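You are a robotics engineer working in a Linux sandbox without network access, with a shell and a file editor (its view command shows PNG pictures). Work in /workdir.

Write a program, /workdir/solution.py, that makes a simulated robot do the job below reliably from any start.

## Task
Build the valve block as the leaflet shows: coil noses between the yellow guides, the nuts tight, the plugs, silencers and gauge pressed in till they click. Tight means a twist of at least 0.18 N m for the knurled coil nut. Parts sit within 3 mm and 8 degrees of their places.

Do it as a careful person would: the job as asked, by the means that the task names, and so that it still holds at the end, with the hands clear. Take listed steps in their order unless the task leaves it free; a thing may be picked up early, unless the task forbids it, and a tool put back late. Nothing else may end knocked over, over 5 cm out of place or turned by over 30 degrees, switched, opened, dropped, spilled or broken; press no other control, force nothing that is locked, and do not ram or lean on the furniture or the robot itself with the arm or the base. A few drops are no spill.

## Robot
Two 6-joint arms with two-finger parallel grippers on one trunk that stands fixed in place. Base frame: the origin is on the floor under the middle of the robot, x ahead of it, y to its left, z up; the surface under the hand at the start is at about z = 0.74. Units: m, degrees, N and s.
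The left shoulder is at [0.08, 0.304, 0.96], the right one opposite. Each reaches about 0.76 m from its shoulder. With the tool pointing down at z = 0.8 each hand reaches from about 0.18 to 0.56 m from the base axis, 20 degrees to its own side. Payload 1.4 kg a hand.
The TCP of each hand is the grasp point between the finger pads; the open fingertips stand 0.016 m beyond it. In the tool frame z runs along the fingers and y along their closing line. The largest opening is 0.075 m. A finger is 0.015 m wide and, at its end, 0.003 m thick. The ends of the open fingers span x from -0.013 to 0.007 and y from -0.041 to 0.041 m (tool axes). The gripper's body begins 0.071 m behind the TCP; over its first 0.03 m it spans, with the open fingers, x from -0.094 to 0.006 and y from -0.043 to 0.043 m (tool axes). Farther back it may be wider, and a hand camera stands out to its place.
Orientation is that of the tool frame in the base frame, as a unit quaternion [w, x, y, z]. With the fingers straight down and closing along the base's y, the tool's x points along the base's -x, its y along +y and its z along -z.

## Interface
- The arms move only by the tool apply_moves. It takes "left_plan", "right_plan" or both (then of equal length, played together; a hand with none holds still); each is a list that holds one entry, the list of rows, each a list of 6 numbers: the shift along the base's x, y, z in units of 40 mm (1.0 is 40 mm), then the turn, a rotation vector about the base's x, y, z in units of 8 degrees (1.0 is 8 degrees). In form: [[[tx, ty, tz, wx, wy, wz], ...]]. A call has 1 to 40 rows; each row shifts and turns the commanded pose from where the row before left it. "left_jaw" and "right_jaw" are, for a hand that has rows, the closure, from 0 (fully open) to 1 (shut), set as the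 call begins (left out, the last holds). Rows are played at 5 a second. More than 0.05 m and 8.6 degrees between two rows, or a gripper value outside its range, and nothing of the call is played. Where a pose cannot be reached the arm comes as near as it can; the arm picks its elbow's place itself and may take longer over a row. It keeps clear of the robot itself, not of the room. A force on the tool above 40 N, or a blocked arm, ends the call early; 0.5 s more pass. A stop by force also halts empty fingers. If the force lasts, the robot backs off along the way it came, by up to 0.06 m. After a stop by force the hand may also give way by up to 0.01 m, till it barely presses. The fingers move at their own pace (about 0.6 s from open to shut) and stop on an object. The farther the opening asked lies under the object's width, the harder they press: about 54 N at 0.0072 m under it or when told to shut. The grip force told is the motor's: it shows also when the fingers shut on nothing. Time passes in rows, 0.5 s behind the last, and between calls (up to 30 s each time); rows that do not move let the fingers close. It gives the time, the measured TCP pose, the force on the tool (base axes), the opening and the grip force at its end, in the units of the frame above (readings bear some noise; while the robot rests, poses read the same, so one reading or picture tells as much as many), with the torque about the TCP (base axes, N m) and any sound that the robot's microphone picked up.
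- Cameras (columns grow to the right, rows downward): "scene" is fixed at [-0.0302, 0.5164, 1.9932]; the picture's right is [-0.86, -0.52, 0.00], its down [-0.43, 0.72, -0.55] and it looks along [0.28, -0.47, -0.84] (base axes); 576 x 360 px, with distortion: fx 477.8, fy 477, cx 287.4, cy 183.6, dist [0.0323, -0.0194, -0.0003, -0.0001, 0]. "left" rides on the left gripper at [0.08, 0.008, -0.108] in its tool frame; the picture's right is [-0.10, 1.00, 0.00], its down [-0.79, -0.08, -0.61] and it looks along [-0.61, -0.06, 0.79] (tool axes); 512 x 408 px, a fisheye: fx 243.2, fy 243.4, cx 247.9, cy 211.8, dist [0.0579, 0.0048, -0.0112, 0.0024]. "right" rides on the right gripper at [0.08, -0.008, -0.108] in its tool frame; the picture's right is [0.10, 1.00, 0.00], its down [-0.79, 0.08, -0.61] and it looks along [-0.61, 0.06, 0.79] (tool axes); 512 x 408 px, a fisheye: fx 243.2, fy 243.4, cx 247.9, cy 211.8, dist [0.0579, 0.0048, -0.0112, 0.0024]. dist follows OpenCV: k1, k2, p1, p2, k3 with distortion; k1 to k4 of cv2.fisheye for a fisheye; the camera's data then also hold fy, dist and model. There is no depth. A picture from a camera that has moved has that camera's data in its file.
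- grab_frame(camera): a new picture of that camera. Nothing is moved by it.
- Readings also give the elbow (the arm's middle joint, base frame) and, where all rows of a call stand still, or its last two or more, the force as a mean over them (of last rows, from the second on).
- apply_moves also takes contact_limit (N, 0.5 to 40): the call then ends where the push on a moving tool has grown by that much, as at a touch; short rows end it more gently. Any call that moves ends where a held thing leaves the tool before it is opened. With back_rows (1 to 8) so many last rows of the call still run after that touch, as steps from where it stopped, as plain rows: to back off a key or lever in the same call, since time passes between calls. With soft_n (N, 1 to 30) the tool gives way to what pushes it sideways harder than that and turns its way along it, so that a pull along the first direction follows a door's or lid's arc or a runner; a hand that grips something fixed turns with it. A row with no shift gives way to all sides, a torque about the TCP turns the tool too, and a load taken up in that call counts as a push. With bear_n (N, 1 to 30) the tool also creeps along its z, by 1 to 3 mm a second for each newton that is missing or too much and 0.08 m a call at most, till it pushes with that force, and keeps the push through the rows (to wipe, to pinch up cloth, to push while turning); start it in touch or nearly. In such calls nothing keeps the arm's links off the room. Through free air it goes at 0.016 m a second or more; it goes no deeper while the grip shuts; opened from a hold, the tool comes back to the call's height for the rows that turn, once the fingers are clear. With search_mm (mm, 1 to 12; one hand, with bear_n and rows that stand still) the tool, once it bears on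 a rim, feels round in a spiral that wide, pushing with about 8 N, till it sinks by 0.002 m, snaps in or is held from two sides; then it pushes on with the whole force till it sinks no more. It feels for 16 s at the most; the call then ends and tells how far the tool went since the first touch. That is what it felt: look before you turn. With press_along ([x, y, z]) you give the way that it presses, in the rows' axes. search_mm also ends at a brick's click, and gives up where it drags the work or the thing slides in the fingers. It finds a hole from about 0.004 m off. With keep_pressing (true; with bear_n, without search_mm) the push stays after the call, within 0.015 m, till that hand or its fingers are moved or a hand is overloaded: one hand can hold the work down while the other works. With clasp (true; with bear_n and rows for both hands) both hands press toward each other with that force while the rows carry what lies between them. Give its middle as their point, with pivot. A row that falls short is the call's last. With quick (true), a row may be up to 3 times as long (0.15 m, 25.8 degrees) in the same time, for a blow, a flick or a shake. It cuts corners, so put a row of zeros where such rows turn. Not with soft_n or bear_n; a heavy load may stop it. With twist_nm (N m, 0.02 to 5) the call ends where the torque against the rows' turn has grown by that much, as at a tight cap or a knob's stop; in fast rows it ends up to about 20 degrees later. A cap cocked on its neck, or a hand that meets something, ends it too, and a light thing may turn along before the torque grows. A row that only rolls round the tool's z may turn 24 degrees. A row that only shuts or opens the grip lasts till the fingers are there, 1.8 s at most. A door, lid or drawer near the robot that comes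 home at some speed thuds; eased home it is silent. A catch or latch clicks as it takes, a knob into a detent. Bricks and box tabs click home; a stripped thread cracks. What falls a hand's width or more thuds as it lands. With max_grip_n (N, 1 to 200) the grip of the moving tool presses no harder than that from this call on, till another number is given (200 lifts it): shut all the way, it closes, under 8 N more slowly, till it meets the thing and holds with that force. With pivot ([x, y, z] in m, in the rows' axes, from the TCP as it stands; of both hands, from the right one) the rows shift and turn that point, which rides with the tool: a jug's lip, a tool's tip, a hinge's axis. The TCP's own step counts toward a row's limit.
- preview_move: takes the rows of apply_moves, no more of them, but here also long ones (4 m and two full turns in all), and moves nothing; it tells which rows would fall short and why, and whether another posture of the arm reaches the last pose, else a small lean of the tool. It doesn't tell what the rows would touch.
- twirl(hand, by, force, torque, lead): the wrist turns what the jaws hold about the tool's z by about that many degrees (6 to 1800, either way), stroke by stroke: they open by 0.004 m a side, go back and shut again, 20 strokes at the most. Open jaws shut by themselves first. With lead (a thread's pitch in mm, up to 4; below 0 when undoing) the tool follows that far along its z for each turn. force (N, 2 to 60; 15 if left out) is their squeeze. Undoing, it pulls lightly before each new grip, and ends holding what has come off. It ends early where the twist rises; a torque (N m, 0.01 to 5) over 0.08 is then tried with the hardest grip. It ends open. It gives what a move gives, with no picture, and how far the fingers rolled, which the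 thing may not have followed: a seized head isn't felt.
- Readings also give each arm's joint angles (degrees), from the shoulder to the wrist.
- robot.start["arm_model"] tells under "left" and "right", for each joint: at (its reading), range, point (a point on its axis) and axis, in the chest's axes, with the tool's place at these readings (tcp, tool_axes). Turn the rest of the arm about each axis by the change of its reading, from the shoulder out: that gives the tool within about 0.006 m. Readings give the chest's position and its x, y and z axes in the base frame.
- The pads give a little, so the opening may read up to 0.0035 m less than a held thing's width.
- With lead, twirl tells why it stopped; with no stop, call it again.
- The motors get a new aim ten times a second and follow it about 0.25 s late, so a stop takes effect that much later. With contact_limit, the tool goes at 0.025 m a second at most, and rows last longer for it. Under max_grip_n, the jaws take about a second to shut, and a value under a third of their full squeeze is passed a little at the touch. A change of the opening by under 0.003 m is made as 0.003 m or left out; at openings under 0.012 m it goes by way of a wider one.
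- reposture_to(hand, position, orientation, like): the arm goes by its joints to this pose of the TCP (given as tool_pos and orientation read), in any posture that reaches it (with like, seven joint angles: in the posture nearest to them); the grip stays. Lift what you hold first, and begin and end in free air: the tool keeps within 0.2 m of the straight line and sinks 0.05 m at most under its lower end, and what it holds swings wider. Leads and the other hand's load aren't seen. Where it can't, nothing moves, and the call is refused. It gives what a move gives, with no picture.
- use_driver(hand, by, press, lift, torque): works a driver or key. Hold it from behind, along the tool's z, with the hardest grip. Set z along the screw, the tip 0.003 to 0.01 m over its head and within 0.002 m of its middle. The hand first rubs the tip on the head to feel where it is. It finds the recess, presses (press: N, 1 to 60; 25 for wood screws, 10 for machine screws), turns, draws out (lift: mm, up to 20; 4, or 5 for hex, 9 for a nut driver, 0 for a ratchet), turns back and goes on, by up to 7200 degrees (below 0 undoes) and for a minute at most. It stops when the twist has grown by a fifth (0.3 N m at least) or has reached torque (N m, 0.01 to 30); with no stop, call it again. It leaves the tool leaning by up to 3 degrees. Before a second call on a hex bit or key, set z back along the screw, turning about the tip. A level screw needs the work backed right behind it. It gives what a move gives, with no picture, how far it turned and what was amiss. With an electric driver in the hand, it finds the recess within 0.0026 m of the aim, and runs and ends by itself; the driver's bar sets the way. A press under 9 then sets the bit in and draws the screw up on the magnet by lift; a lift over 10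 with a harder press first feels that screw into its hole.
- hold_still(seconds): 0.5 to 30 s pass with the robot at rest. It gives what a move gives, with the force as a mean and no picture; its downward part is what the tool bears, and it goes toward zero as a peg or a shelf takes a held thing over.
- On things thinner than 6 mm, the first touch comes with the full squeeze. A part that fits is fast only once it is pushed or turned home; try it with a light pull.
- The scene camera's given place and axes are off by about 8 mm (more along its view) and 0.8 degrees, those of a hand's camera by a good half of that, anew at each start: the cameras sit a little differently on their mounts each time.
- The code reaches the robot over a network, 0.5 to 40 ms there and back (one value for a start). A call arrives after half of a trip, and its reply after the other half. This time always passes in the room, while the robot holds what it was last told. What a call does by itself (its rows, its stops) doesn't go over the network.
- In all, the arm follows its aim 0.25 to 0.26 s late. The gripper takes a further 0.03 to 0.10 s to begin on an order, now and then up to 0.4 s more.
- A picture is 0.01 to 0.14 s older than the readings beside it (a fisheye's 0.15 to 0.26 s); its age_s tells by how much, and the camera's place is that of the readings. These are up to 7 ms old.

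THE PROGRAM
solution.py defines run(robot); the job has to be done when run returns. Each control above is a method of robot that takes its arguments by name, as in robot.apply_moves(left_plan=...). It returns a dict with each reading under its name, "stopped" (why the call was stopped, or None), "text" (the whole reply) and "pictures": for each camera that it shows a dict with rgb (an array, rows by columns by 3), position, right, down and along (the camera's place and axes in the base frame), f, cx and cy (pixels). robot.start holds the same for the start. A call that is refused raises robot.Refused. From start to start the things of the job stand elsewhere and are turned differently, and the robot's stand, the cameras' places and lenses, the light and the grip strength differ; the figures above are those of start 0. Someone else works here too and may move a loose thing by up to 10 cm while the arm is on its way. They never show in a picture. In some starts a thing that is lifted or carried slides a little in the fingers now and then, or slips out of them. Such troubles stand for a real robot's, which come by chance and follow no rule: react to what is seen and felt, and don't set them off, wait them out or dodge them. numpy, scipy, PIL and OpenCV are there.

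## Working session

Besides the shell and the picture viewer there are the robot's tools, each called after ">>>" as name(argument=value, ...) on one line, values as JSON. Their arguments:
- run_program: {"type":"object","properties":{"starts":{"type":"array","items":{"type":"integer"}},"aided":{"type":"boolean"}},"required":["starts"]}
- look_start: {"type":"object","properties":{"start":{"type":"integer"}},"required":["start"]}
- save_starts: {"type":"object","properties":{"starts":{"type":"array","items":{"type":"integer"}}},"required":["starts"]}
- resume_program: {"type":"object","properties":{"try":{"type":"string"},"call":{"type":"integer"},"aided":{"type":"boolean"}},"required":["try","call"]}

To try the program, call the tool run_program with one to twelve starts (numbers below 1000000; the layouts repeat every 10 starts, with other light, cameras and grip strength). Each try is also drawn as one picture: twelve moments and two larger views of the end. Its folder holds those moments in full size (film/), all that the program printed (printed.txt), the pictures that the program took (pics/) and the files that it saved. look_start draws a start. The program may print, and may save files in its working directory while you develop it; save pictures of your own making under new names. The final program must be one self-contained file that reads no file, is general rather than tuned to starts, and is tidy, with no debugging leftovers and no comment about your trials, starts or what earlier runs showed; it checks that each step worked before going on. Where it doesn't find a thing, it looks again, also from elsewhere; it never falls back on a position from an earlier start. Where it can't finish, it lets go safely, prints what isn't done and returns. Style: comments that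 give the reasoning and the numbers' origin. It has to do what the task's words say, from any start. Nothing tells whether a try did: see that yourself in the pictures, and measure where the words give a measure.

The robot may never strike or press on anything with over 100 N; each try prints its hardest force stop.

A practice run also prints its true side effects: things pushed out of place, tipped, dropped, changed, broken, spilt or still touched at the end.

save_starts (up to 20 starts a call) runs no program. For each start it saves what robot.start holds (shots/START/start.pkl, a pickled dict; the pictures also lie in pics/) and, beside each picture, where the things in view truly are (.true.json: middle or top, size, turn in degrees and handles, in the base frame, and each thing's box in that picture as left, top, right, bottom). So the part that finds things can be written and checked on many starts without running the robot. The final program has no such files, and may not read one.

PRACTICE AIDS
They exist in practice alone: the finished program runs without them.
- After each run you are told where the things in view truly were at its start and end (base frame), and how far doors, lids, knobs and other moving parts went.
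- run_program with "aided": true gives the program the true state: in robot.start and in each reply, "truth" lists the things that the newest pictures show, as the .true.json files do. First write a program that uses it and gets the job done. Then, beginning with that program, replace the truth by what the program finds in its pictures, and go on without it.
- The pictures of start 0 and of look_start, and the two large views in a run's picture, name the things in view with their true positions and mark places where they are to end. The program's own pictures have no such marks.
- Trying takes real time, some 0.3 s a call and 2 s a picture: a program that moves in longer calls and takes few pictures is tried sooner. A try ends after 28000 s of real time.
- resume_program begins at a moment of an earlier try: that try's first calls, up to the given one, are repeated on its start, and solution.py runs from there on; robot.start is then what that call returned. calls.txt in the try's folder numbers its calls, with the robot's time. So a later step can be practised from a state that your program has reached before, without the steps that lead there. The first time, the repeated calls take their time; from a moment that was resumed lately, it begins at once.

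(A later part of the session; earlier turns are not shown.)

```bash
cd /workdir && cat src/80_job.py
```

```text
# ---------------------------------------------------------------------------
# The job.
# ---------------------------------------------------------------------------

# The leaflet's steps in their order: each part's pose when it is home, in the manifold's frame.
SEATS = {
    "coil": [upright(x, STEM_Y, 62.7) for x in VALVES],
    "nut": [upright(x, STEM_Y, 92.2) for x in VALVES],
    "plug": [upright(x, SOCKET_Y, 41) for x in VALVES],
    "silencer": [upright(*port, 31.8) for port in EXHAUSTS],
    "gauge": [upright(*GAUGE_PORT, 30)],
}
# For each kind: its height over its seat when it stands on the rim, the height under which
# it has surely entered, and the push that makes it enter.
ENTRY = {"coil": (38.7, 33, 4), "nut": (9.2, 7.5, 4), "plug": (8.3, 4.5, 20), "silencer": (14.4, 9, 6), "gauge": (17, 12, 6)}
ORIGIN = np.zeros(3)


class Job:
    def __init__(self, robot):
        self.world = World()
        self.arms = [Arm(robot, side) for side in ("left", "right")]
        self.working = None
        self.done = set()

    # ----- getting about

    def park(self, arm):
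        """Fold the arm to its own side, clear of a wall at the bench's end."""
        right, left = self.world.bench_sides()
        out = np.clip((-right if arm.mirror > 0 else left) - 170, 300, 520) - abs(arm.shoulder[1])
        azimuth = -arm.mirror * np.arcsin(out / 270)
        place = arm.shoulder + (270 * np.cos(azimuth), 270 * np.sin(azimuth), 30)
        arm.play(way(self.world, arm, pose(place, hand_down(azimuth, 15 * DEG)), arm.opening))

    def go(self, arm, goal, opening=None):
        for other in self.arms:
            if other is not arm and self.working is not arm and self.working in (None, other):
                self.park(other)
        self.working = arm
        arm.play(way(self.world, arm, goal, max(opening or 0, arm.opening)), opening)

    def nearest_arm(self, point):
        return min(self.arms, key=lambda arm: norm(point - arm.shoulder) - 60 * (arm is self.working))

    def look_at(self, point, distance, side=0.0):
        arm = self.nearest_arm(point)
        self.go(arm, viewpoint(self.world, arm, point, distance, side), FULL_OPENING)
        return self.world.look(arm)

    # ----- finding things

    def survey(self):
        """Look over the bench from high up; nothing is known yet, so the hands stay 250 mm above it."""
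        world = self.world

        def move(arm, x, y, tilt):
            goal = joints_for(arm.shoulder, pose((x, -arm.mirror * y, 1005), hand_down(arm.mirror * (300 - y) / 1200, tilt * DEG)))
            arm.play([*joint_line(arm.q, goal), goal], FULL_OPENING)

        shots = {arm: [] for arm in self.arms}
        for arm in self.arms:
            move(arm, 400, 300, 10)
            shots[arm].append((arm.picture(), arm.q))
        views = []
        for stop in ((420, 70, 15), (340, 130, 5), (500, 160, 28), (380, -20, 25)):
            for arm in self.arms:
                if arm.calibration.sightings and len(world.holders) == len(STOCK) and len(arm.calibration.sightings) > 0:
                    continue
                move(arm, *stop)
                shots[arm].append((arm.picture(), arm.q))
                move(arm, 400, 300, 10)
                if arm.gain is None:
                    arm.meet_camera([picture for picture, _ in shots[arm]])
                for picture, q in shots[arm][::-1]:
                    view, _ = arm.view(picture, q, FULL_OPENING)
                    if world.anchor(arm, view, q) or arm.calibration.sightings:
                        world.map_bench(view)
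                        views.append(view)
                shots[arm] = []
            if views:
                world.find_leaflet(views)
            for view in views:
                world.find_holders(view)
        if not all(arm.calibration.sightings for arm in self.arms):
            raise Trouble("the manifold is not to be seen")

    def take_stock(self):
        world = self.world
        for holder in world.holders:
            for side in (0, 45, -45):
                view, _ = self.look_at(holder.position + UP * 20, 230, side)
                if holder.name not in STOCK:
                    world.find_holder(view, holder, holder.pose, np.arange(0, 180, 7.5) * DEG, 60)
                world.take_stock(view, holder)
                world.name_holder(holder)
                if holder.name in STOCK and all(len(world.loose(kind)) == count for kind, count in STOCK[holder.name].items()):
                    break

    def hunt(self, part):
        """Look for a lost part round where it was, from three sides, and then all over the bench."""
        world, last = self.world, part.position * (1, 1, 0) + BENCH_TOP * UP
        right, left = world.bench_sides()
        spots = [np.array([x, y, BENCH_TOP]) for x in (330, 480, 630) for y in np.arange(max(right, -700) + 100, min(left, 700), 180)]
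        looks = [(last, side) for side in (0, 60, -60)] + [(spot, 0) for spot in sorted(spots, key=lambda spot: norm(spot - last))]
        for point, side in looks:
            try:
                view, _ = self.look_at(point + UP * 20, 240, side)
            except Trouble:
                continue
            if any(world.find_part(view, part, point, 110, fallen) for fallen in (False, True)):
                part.state = "loose"
                return
        raise Trouble(f"a {part.name} is nowhere to be seen")

    # ----- taking and carrying

    def take(self, arm, part, grip, place):
        world, planned = self.world, place @ grip.tool
        part.pose = place
        self.go(arm, shifted(planned, UP * 45), grip.width + GAP)
        view, seen = world.look(arm)
        if part not in seen and not world.find_part(view, part, part.position, 110):
            part.state = "lost"
            raise Trouble(f"the {part.name} is not where it was")
        change = difference(part.pose @ grip.tool, planned)
        if norm(change[:3]) > 12 or norm(change[3:]) > 12 * DEG or slack(arm, part.pose @ grip.tool) < 0:
            raise Trouble(f"the {part.name} was moved")
        arm.glide(*(shifted(part.pose @ grip.tool, UP * rise) for rise in (28, 0)), step=7)
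        world.look(arm)
        arm.settle(part.pose @ grip.tool, ORIGIN, 1.5, 1.2)
        arm.set_opening(0, FULL_SQUEEZE)
        if not -4 < arm.opening - grip.width < 1.5:
            raise Trouble(f"the fingers missed the {part.name}")
        # Closing, the pads centre the part and set it square to them.
        off = as_six(inverse(arm.tool) @ part.pose @ grip.tool) * (1, 0, 1, 0, 1, 0)
        arm.held, arm.grip, part.state = part, nudge(off) @ inverse(grip.tool), "held"
        level = world.floor_at(part.middle)
        world.look(arm, level)
        start = arm.tool
        arm.glide(shifted(start, UP * 26), step=5)
        # A part that binds in its nest lifts the holder, whose edge weighs 4.5 N and holds the arm back.
        if arm.tool[2, 3] - start[2, 3] < 16 and arm.force[2] < -3.5:
            arm.glide(start, step=4)
            self.let_go(arm, "loose")
            raise Trouble(f"the {part.name} is caught")

    def let_go(self, arm, state):
        part = arm.held
        arm.set_opening(arm.opening + GAP + 1)
        arm.held, part.state = None, state
        arm.glide(shifted(arm.tool, UP * 35), step=8)

    def carry_to(self, arm, place, rise):
        """Bring the held part over the place, turned whichever way round suits the arm; gives that pose."""
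        part = arm.held
        places = alike(part.name, place)
        cost = awkwardness(self.world, arm, places @ inverse(arm.grip), arm.opening + 1, [part], rise)
        place = places[np.where(np.isfinite(cost), cost, 100 - slack(arm, places @ inverse(arm.grip))).argmin()]
        self.go(arm, shifted(place, UP * rise) @ inverse(arm.grip))
        self.world.look(arm)
        return place

    def set_down(self, arm, place):
        place = self.carry_to(arm, place, 20)
        arm.press(place @ inverse(arm.grip), 3, step=4)
        part = arm.held
        self.let_go(arm, "loose")
        self.world.put_to_rest(part)

    def seat_costs(self, kind, seat):
        part = Body(kind, SHAPES[kind], seat)
        return {arm: grip_costs(self.world, arm, part, alike(kind, seat), GRIPS[kind], ENTRY[kind][0] + 10).min(0)
                for arm in self.arms}

    def fetch(self, kind, seat):
        """Get a part of this kind into a hand that can bring it to the seat; gives that arm."""
        world, costs = self.world, self.seat_costs(kind, seat)
        if not world.loose(kind):
            lost = [part for part in world.parts if part.name == kind and part.state == "lost"]
            if not lost:
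                home = [holder for holder in world.holders if kind in STOCK.get(holder.name, ())] or [world.manifold]
                lost = [Body(kind, SHAPES[kind], home[0].pose)]
                lost[0].state = "lost"
                world.parts += lost
            self.hunt(lost[0])
        for _ in range(4):
            part, (cost, arm, grip, place, goal) = min(((part, plan_leg(world, self.arms, part, seat, costs))
                                                        for part in world.loose(kind)), key=lambda plan: plan[1][0])
            if np.isinf(cost):
                raise Trouble(f"no grip brings a {kind} to its place")
            self.take(arm, part, grip, place)
            if goal is seat:
                return arm
            self.set_down(arm, goal)
        raise Trouble("too many carries")

    # ----- fitting

    def insert(self, arm, seat):
        """Set the held part on its stem or in its port, and push it home."""
        part, world = arm.held, self.world
        rim, inside, push = ENTRY[part.name]
        seat = self.carry_to(arm, seat, rim + 14)

        def above(rise, turn=0.0):
            return shifted(seat @ upright(0, 0, 0, turn), UP * rise) @ inverse(arm.grip)

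        def height():
            return part.position[2] - seat[2, 3]

        arm.heard = ""
        for attempt in range(4):
            arm.glide(above(rim + 4), step=3)
            if not attempt:
                world.look(arm)
            arm.settle(above(rim + 3), arm.grip[:3, 3], 0.6, 1.5)
            arm.press(above(rim - 3), push)
            if height() > inside and attempt:
                arm.feel_in(max(push, 8), 4)
                arm.press(shifted(arm.tool, -UP), push)
            if height() <= inside or "snap" in arm.heard:
                break
            world.look(arm, seat[2, 3] + rim)
        else:
            raise Trouble(f"the {part.name} does not go in")
        if part.name == "coil":
            # A nose that lands on a guide is turned off it.
            for turn in (0, 4, -4, 8, -8):
                arm.press(above(0, turn * DEG), 8, step=4)
                if height() < 2.5:
                    return
            raise Trouble("the coil does not go down")
        if part.name != "nut":
            for force in (14, 20, 26, 32):
                if "snap" not in arm.heard:
                    arm.press(above(0), force, step=4)
            if "snap" not in arm.heard:
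                raise Trouble(f"the {part.name} does not click")

    def start_nut(self, arm):
        """Turn the held nut onto its thread as far as the arm goes, before it is let go."""
        nut = arm.held
        tools = np.array([turned(arm.tool, -UP * a * DEG, nut.position) for a in range(8, 180, 8)])
        count = np.r_[np.isfinite(awkwardness(self.world, arm, tools, arm.opening + 1, [nut], 8)), False].argmin()
        if count:
            path = arm.calibration.joints(tools[:count])
            arm.play([*(arm.bearing(q, 3) for q in path), path[-1], path[-1]])

    def strokes(self, nut):
        """The arm, and its hand's poses, for the longest clockwise stroke round a nut."""
        best = (-np.inf, None, None)
        for arm, grip in itertools.product(self.arms, GRIPS["nut"]):
            tools = np.array([upright(*nut.position, -a * DEG) for a in range(0, 360, 8)]) @ grip.tool
            able = np.isfinite(awkwardness(self.world, arm, tools, grip.width, [nut], 8))
            for first in np.flatnonzero(able & ~np.roll(able, 1)):
                count = np.roll(able, -first).argmin()
                merit = count * np.cos(grip.tilt) * (1.3 if arm is self.working else 1)
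                best = max(best, (merit, arm, np.roll(tools, -first, 0)[:count]), key=lambda entry: entry[0])
        if best[1] is None:
            raise Trouble("no hand can turn the nut")
        return best[1:]

    def measure(self, arm, part):
        """See how high a part sits on its stem or in its port; False if it does not show there."""
        view, _ = self.world.look(arm)
        start, best = part.pose, (0, part.pose)
        for rise in (0, 4, -4):
            part.pose = shifted(start, UP * rise)
            share, _, _ = fit(view, self.world.scene(), {part: spread((0.2, 0.2, 3), (0.3, 0.3, 3))}, None, (5, 3, 2, 1.5))
            best = max(best, (share[part], part.pose), key=lambda entry: entry[0])
        part.pose = best[1] if best[0] > MATCHED else start
        return best[0] > MATCHED

    def twist(self, arm, nut):
        """The torque against a clockwise turn about the nut's axis, in N m."""
        return arm.moment[2] + np.cross(arm.tool[:3, 3] - nut.position, arm.force)[2] / 1000

    def tighten(self, nut, seat):
        arm, tools = self.strokes(nut)
        wide, start = GRIPS["nut"][0].width + GAP, nut.position[2]
        self.go(arm, shifted(tools[0], UP * 25), wide)
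        self.world.look(arm)
        arm.glide(tools[0], step=6)
        for stroke in range(int(10 * 45 / len(tools))):
            path = arm.calibration.joints(shifted(tools, UP * (nut.position[2] - start)))
            arm.play([arm.aim, *path[1:], path[-1]], 0, 10)
            if self.twist(arm, nut) > 0.2:
                self.finish_nut(arm, nut, path, wide)
                break
            arm.play([arm.aim, *path[-2::-1], path[0]], wide)
            if stroke % 2 == 0:
                self.measure(arm, nut)
        else:
            raise Trouble("the nut does not get tight")
        arm.set_opening(wide)
        arm.glide(shifted(arm.tool, UP * 35), step=8)

    def finish_nut(self, arm, nut, path, wide):
        pass

    def fit_part(self, kind, seat):
        part = next((p for p in self.world.parts if (p.name, p.state) == (kind, "placed") and norm(p.position - seat[:3, 3]) < 15), None)
        if not part:
            arm = self.fetch(kind, seat)
            part = arm.held
            self.insert(arm, seat)
            if kind == "nut":
                self.start_nut(arm)
            rise = part.position[2] - seat[2, 3]
            self.let_go(arm, "placed")
            part.pose = shifted(seat, UP * rise)
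        if kind == "nut":
            self.tighten(part, seat)
        self.measure(self.working, part)
        part.state = "home"

    def recover(self):
        """Get the working hand empty and clear."""
        arm, world = self.working, self.world
        if arm.held and arm.opening < 8:
            arm.held.state, arm.held = "lost", None
        if arm.held:
            arm.glide(shifted(arm.tool, UP * 45), step=6)
            self.set_down(arm, min(free_spots(world, [arm]), key=lambda spot: norm(spot[:3, 3] - arm.tool[:3, 3])))
        else:
            if arm.opening < FULL_OPENING - GAP:
                arm.set_opening(arm.opening + GAP)
            arm.glide(shifted(arm.tool, UP * 30), step=8)

    def build(self):
        for kind, seats in SEATS.items():
            seats = [self.world.manifold.pose @ seat for seat in seats]
            # The seat that is hardest to reach comes first, while its neighbours are still empty.
            for number in sorted(range(len(seats)), key=lambda n: -min(c.min() for c in self.seat_costs(kind, seats[n]).values())):
                for attempt in range(5):
                    try:
                        if attempt:
                            self.recover()
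                        self.fit_part(kind, seats[number])
                        self.done.add((kind, number))
                        break
                    except Trouble as trouble:
                        self.note(trouble)
                else:
                    self.recover()

    def note(self, trouble):
        print("trouble:", trouble)
```

```bash
cd /workdir && cat src/50_arm.py && cat dev/x6.py dev/log.py dev/lg.sh
```

```text
# ---------------------------------------------------------------------------
# Moving an arm.  In plain rows the joints act as known springs, so a force can
# be set by where the command is put.
# ---------------------------------------------------------------------------

class Trouble(Exception):
    """A step did not come off; the job looks again and plans anew."""


# N mm per rad, from the force read while a hand was led against the bench.
JOINT_STIFFNESS = np.array([80, 80, 80, 10, 10, 10]) * 1000.0
FULL_SQUEEZE = 200      # this number lifts the limit on the grip


def hand_down(azimuth, tilt):
    """The tool's axes with a level closing line, the fingers tilted from straight down toward an azimuth."""
    return rotation(UP * azimuth) @ rotation((0, -tilt, 0)) @ np.diag([-1.0, 1.0, -1.0])


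class Arm:
    def __init__(self, robot, side):
        self.robot, self.side = robot, side
        self.mirror = 1 if side == "right" else -1
        model = robot.start["arm_model"][side]
        self.shoulder = 1000 * (np.array(robot.start["chest position"]) + (*model["point"][0][:2], model["point"][1][2]))
        self.held, self.grip = None, None      # the part in the fingers, and its pose in the tool frame
        self.gain, self.heard = None, ""
        self._read(robot.start)
        self.first_picture = robot.start["pictures"][side]
        self.calibration = Calibration(self.shoulder, inverse(self.reading) @ View(self.first_picture).pose)
        self.rebase()

    def _call(self, control, **arguments):
        try:
            reply = control(**arguments)
        except self.robot.Refused as refusal:
            raise Trouble(f"refused: {refusal}") from None
        self._read(reply)
        return reply

    def _read(self, reply):
        w, x, y, z = reply[self.side + "_orientation"]
        self.reading = pose(1000 * np.array(reply[self.side + "_tool_pos"]), Rotation.from_quat([x, y, z, w]).as_matrix())
        self.q = joints_for(self.shoulder, self.reading)
        self.opening = 1000 * reply[self.side + "_width"]
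        self.force = np.array(reply[self.side + "_wrist_force"])
        self.moment = np.array(reply[self.side + "_moment"])
        self.joint_angles = reply[self.side + "_joint angles"]
        self.heard += " ".join(line for line in reply["text"].splitlines() if line.startswith("heard"))
        if self.held:
            self.held.pose = self.tool @ self.grip

    def rebase(self):
        """Rows are steps from the command, which is not told; sending the arm to where it is makes it known."""
        self.command = self.reading
        x, y, z, w = Rotation.from_matrix(self.command[:3, :3]).as_quat()
        self._call(self.robot.reposture_to, hand=self.side, position=list(self.command[:3, 3] / 1000),
                   orientation=[w, x, y, z], like=self.joint_angles)

    @property
    def tool(self):
        return self.calibration.tool(self.q)

    @property
    def aim(self):
        """The commanded joint angles."""
        return joints_for(self.shoulder, self.command)

    def play(self, path, opening=None, squeeze=None):
        """Command these joint angles, one set to a row; too long a step is split."""
        poses = [self.command]
        for goal in forward(self.shoulder, within_limits(np.array(path)))[0]:
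            start, step = poses[-1], difference(goal, poses[-1])
            count = int(max(norm(step[:3]) / 45, norm(step[3:]) / (8.4 * DEG))) + 1
            poses += [blend(start, goal, (k + 1) / count) for k in range(count)]
        options = {} if opening is None else {self.side + "_jaw": float(np.clip(1 - opening / FULL_OPENING, 0, 1))}
        if squeeze:
            options["max_grip_n"] = squeeze
        for first in range(0, len(poses) - 1, 40):
            batch = poses[first:first + 41]
            rows = [(difference(b, a) / np.repeat([40, 8 * DEG], 3)).round(7).tolist() for a, b in zip(batch, batch[1:])]
            stopped = self._call(self.robot.apply_moves, **{self.side + "_plan": [rows]}, **options)["stopped"]
            self.command = batch[-1]
            if stopped:
                self.rebase()
                raise Trouble(stopped)

    def set_opening(self, opening, squeeze=None):
        self.play([self.q], opening, squeeze)

    def line(self, *goals, step=10.0):
        """Joint angles along straight lines from the tool's pose through these, `step` mm apart."""
        start, tools = self.tool, []
        for goal in goals:
            way = difference(goal, start)
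            count = int(max(norm(way[:3]), 200 * norm(way[3:])) / step) + 1
            tools += [blend(start, goal, (k + 1) / count) for k in range(count)]
            start = goal
        return self.calibration.joints(np.array(tools))

    def glide(self, *goals, step=10.0, opening=None):
        """Two still rows at the end let the arm come to rest before a picture is taken."""
        path = self.line(*goals, step=step)
        self.play([*path, path[-1], path[-1]], opening)

    def settle(self, goal, point, across, along, tries=4):
        """Bring a point of the tool frame within these distances (level, upright) of its goal.

        The joints stick and slip by about a millimetre, so this takes a few goes.
        """
        for _ in range(tries):
            miss = carry(goal, point) - carry(self.tool, point)
            if norm(miss[:2]) < across and abs(miss[2]) < along:
                return
            wanted = self.calibration.joints(goal)
            self.play([wanted + np.clip(self.aim - self.q, -0.8 * DEG, 0.8 * DEG)] * 2)

    def bearing(self, q, force):
        """The command at which the held part's foot, at joint angles q, pushes down with this force."""
        tool, points, axes = forward(self.shoulder, q + self.calibration.error[:6])
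        return q - force * jacobian(points, axes, carry(tool, self.grip[:3, 3]))[2] / JOINT_STIFFNESS

    def press(self, goal, force, step=2.0):
        """Lower the held part to this pose of the tool, push with a force, and ease off to 2 N.

        The joints that move it sideways keep their strain, so that they stay put.
        """
        path = self.line(goal, step=step) + np.clip(self.aim - self.q, -0.3 * DEG, 0.3 * DEG) * (1, 0, 0, 0, 1, 1)
        forces = [*np.linspace(0, force, int(force / 4) + 3)[1:], force, force, force, force / 2 + 1, 2, 2]
        self.play([*path, *(self.bearing(path[-1], f) for f in forces)])

    def feel_in(self, force, reach):
        """Let the robot feel for the hole under the held part and push it in with this force."""
        down = -UP @ (self.calibration.local @ self.calibration.base)[:3, :3]
        self._call(self.robot.apply_moves, **{self.side + "_plan": [[[0] * 6] * 3]}, bear_n=force, search_mm=reach,
                   press_along=down.tolist())
        self.rebase()

    def picture(self):
        return self.robot.grab_frame(camera=self.side)["pictures"][self.side]

    def meet_camera(self, pictures):
        """Learn the camera's colours from a picture of the bench, and its place from the open fingers."""
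        self.gain = View(pictures[0]).gain
        self.calibration.mount = find_mount([self.first_picture, *pictures], self.calibration.mount, self.mirror)

    def view(self, picture, q, opening):
        """The picture with its camera where the calibration puts it, and that place's covariance."""
        view = View(picture, self.gain)
        hide_hand(view, self.calibration.mount, opening)
        view.pose, covariance = self.calibration.camera(q)
        return view, covariance
def finish_nut(job,arm,nut,path,wide):
    CTX['nuts']=CTX.get('nuts',0)+1
    for sq in (10,15,20) if CTX['nuts']<3 or job.world.manifold.position[1]>-100 else (10,20,30,40,54):
        arm.play([arm.q],wide); arm.play(path[::-1][:4]); arm.play([arm.aim],0,sq); L('SQUEEZE',sq,CTX['last'][arm.side+'_grasp_force'])
        for x in between(path[-4],path[-1],7)[1:]:
            arm.play([x,x]); job.twist(arm,nut)
Job.finish_nut=finish_nut
def run(robot):
    job=Job(Spy(robot))
    try:
        job.survey(); job.take_stock(); L('stock',[p.name[:2] for p in job.world.scene()])
        job.build(); job.park(job.working)
    except Exception: L(traceback.format_exc()); print(traceback.format_exc()[-200:])
    L('DONE',len(job.done)); print(len(job.done)); dump()
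import pickle,time,traceback
np.set_printoptions(precision=1,suppress=True,linewidth=250)
WALL={}; T0=time.time(); LOGF=open('log.txt','w'); SNAPS=[]; CTX=dict(n=0,t=0,truth=None,seat=None,M=None,job=None)
NM={'fittings holder':'fittings holder','solenoid holder':'solenoid holder','indicator plug':'plug','silencer':'silencer','pressure gauge':'gauge','solenoid coil':'coil','knurled coil nut':'nut','valve manifold':'manifold'}
HT=dict(plug=14,silencer=23,gauge=21,coil=15,nut=8)
def L(*a): print(f"[{CTX['n']} {CTX['t']:.0f}]",*a,file=LOGF,flush=True)
class Spy:
    def __init__(s,r): s._r=r; s.start=r.start; s.Refused=r.Refused; s.note(r.start)
    def note(s,r):
        for t in r.get('truth') or []:
            if t['name']=='valve manifold': CTX['M']=upright(*(np.array(t['centre'][:2])*1e3),740,t['yaw']*DEG)
    def __getattr__(s,k):
        f=getattr(s._r,k)
        def g(**kw):
            CTX['n']+=1; t0=time.time(); r=f(**kw); WALL[k]=WALL.get(k,np.zeros(2))+(1,time.time()-t0); CTX['t']=r.get('t',CTX['t']); CTX['last']=r
            if k=='grab_frame': CTX['truth']=r.get('truth')
            odd=[l for l in r['text'].split('\n') if not l.startswith(('t:','left_','right_','chest','left joints','right joints'))]
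            if odd and k!='grab_frame': L('   TEXT',k,' | '.join(odd)[:300])
            return r
        return g
def short(x): return getattr(x,'side',None) or getattr(x,'name',None) or (x if isinstance(x,(str,int,float)) else x[:3,3].round() if getattr(x,'shape',0)==(4,4) else f'w{x.width} tilt{x.tilt/DEG:.0f}' if isinstance(x,Grip) else str(x) if isinstance(x,Exception) else '')
def wrap_method(cls,name,after=None):
    f=getattr(cls,name)
    def g(s,*a,**k):
        if not after: L(name,*map(short,a))
        r=f(s,*a,**k)
        if after: after(s,r,*a)
        return r
    setattr(cls,name,g)
D6=np.array([1,1,1,1/DEG,1/DEG,1/DEG])
def rel(arm):
    if arm.held and CTX['seat'] is not None and norm(arm.held.position-CTX['seat'][:3,3])<70:
        x=inverse(CTX['seat'])@arm.held.pose; return f"foot {x[:3,3]} lean {x[:2,2]/DEG} yaw {wrap(yaw_of(x),PERIOD[arm.held.name] or 1e-9)/DEG:.1f}"
    return f'tool {arm.tool[:3,3]}'
def true_of(w,part):
    T=[t for t in CTX['truth'] or [] if NM.get(t['name'])==part.name]
    if not T or CTX['M'] is None: return ''
    C=CTX['M']@inverse(w.manifold.pose); off=np.array((0,-6.3*(part.name=='coil'),HT[part.name])); c=carry(C@part.pose,off)
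    t=min(T,key=lambda t:norm(np.array(t['centre'])*1e3-c)); tc=np.array(t['centre'])*1e3
    s=f" ERR {(c-tc)@CTX['M'][:3,:3]} tilt {t['tilt']}"
    if CTX['seat'] is not None and norm(tc-carry(C@CTX['seat'],off))<70: s+=f" TRUE {carry(inverse(C@CTX['seat']),tc)-off} yaw {wrap(t['yaw']-yaw_of(CTX['M'])/DEG,360):.0f}"
    return s
def after_play(s,r,path,*a): L('  play',s.side[0],len(path),rel(s),'F',s.force,'M',(s.moment*100).round(),'w',round(s.opening,1))
FITS=[]; _fit=fit
def fit(view,scene,free,*a,**k):
    r=_fit(view,scene,free,*a,**k); FITS.append({b:(r[0][b],r[1][b]) for b in free}); return r
def after_look(w,r,arm,*a):
    v,seen=r
    SNAPS.append(dict(n=CTX['n'],grip=arm.grip if arm.held else None,side=arm.side,rgb=cv2.imencode('.png',np.clip(v.rgb,0,255).astype(np.uint8))[1],lens=(v.focal,v.centre,v.dist),cam=v.pose,free=np.packbits(v.free),q=arm.q,opening=arm.opening,bodies=[(b.name,b.pose,b.state) for b in w.scene()],truth=CTX['truth'],mount=arm.calibration.mount,tool=arm.tool,M=CTX['M'],seat=CTX['seat']))
    first=next((f for f in FITS if w.manifold in f),{}); part=arm.held or CTX.get('part')
    sh=max([f[part][0] for f in FITS if part in f]+[-1]); FITS.clear()
    L('  look',' '.join(f'{b.name[:2]}{s:.2f}/{c}' for b,(s,c) in first.items() if c),'seen',len(seen),f'sh{sh:.2f}',rel(arm),true_of(w,part) if part else '','grip' if arm.held else '',as_six(arm.grip)[:3] if arm.held else '')
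wrap_method(Arm,'play',after_play); wrap_method(World,'look',after_look)
for n in('press','feel_in'): wrap_method(Arm,n)
for n,f in list(vars(Job).items()):
    if callable(f) and n not in('__init__','nearest_arm','go','seat_costs','twist','measure','note'): wrap_method(Job,n)
wrap_method(Job,'measure',lambda s,r,arm,part:(L('MEASURE',part.name,r,f'{max(f[part][0] for f in FITS if part in f):.2f}',as_six(inverse(CTX['seat'])@part.pose)*D6,true_of(s.world,part)),FITS.clear()))
wrap_method(Job,'twist',lambda s,r,*a:L('TWIST',round(r,2)))
def _pre(name,fn):
    f=getattr(Job,name)
    def g(s,*a): fn(s,*a); return f(s,*a)
    setattr(Job,name,g)
_pre('fit_part',lambda s,k,seat:CTX.update(seat=seat)); _pre('take',lambda s,a,p,*r:CTX.update(part=p))
Job.note=lambda s,t:L('TROUBLE',t)
def dump(job=None):
    L('WALL',round(time.time()-T0),WALL,'cpu',time.process_time())
    pickle.dump(SNAPS,open('snaps.pkl','wb'))
#!/bin/bash
# lg.sh run from to [width]
awk -v a=$2 -v b=$3 '{n=substr($1,2)+0; if ($1 ~ /^\[/ && n>=a && n<=b) print}' /workdir/runs/$1/log.txt | sed -E 's/ +/ /g; s/\[ /[/g; s/ \]/]/g' | cut -c1-${4:-170}
```

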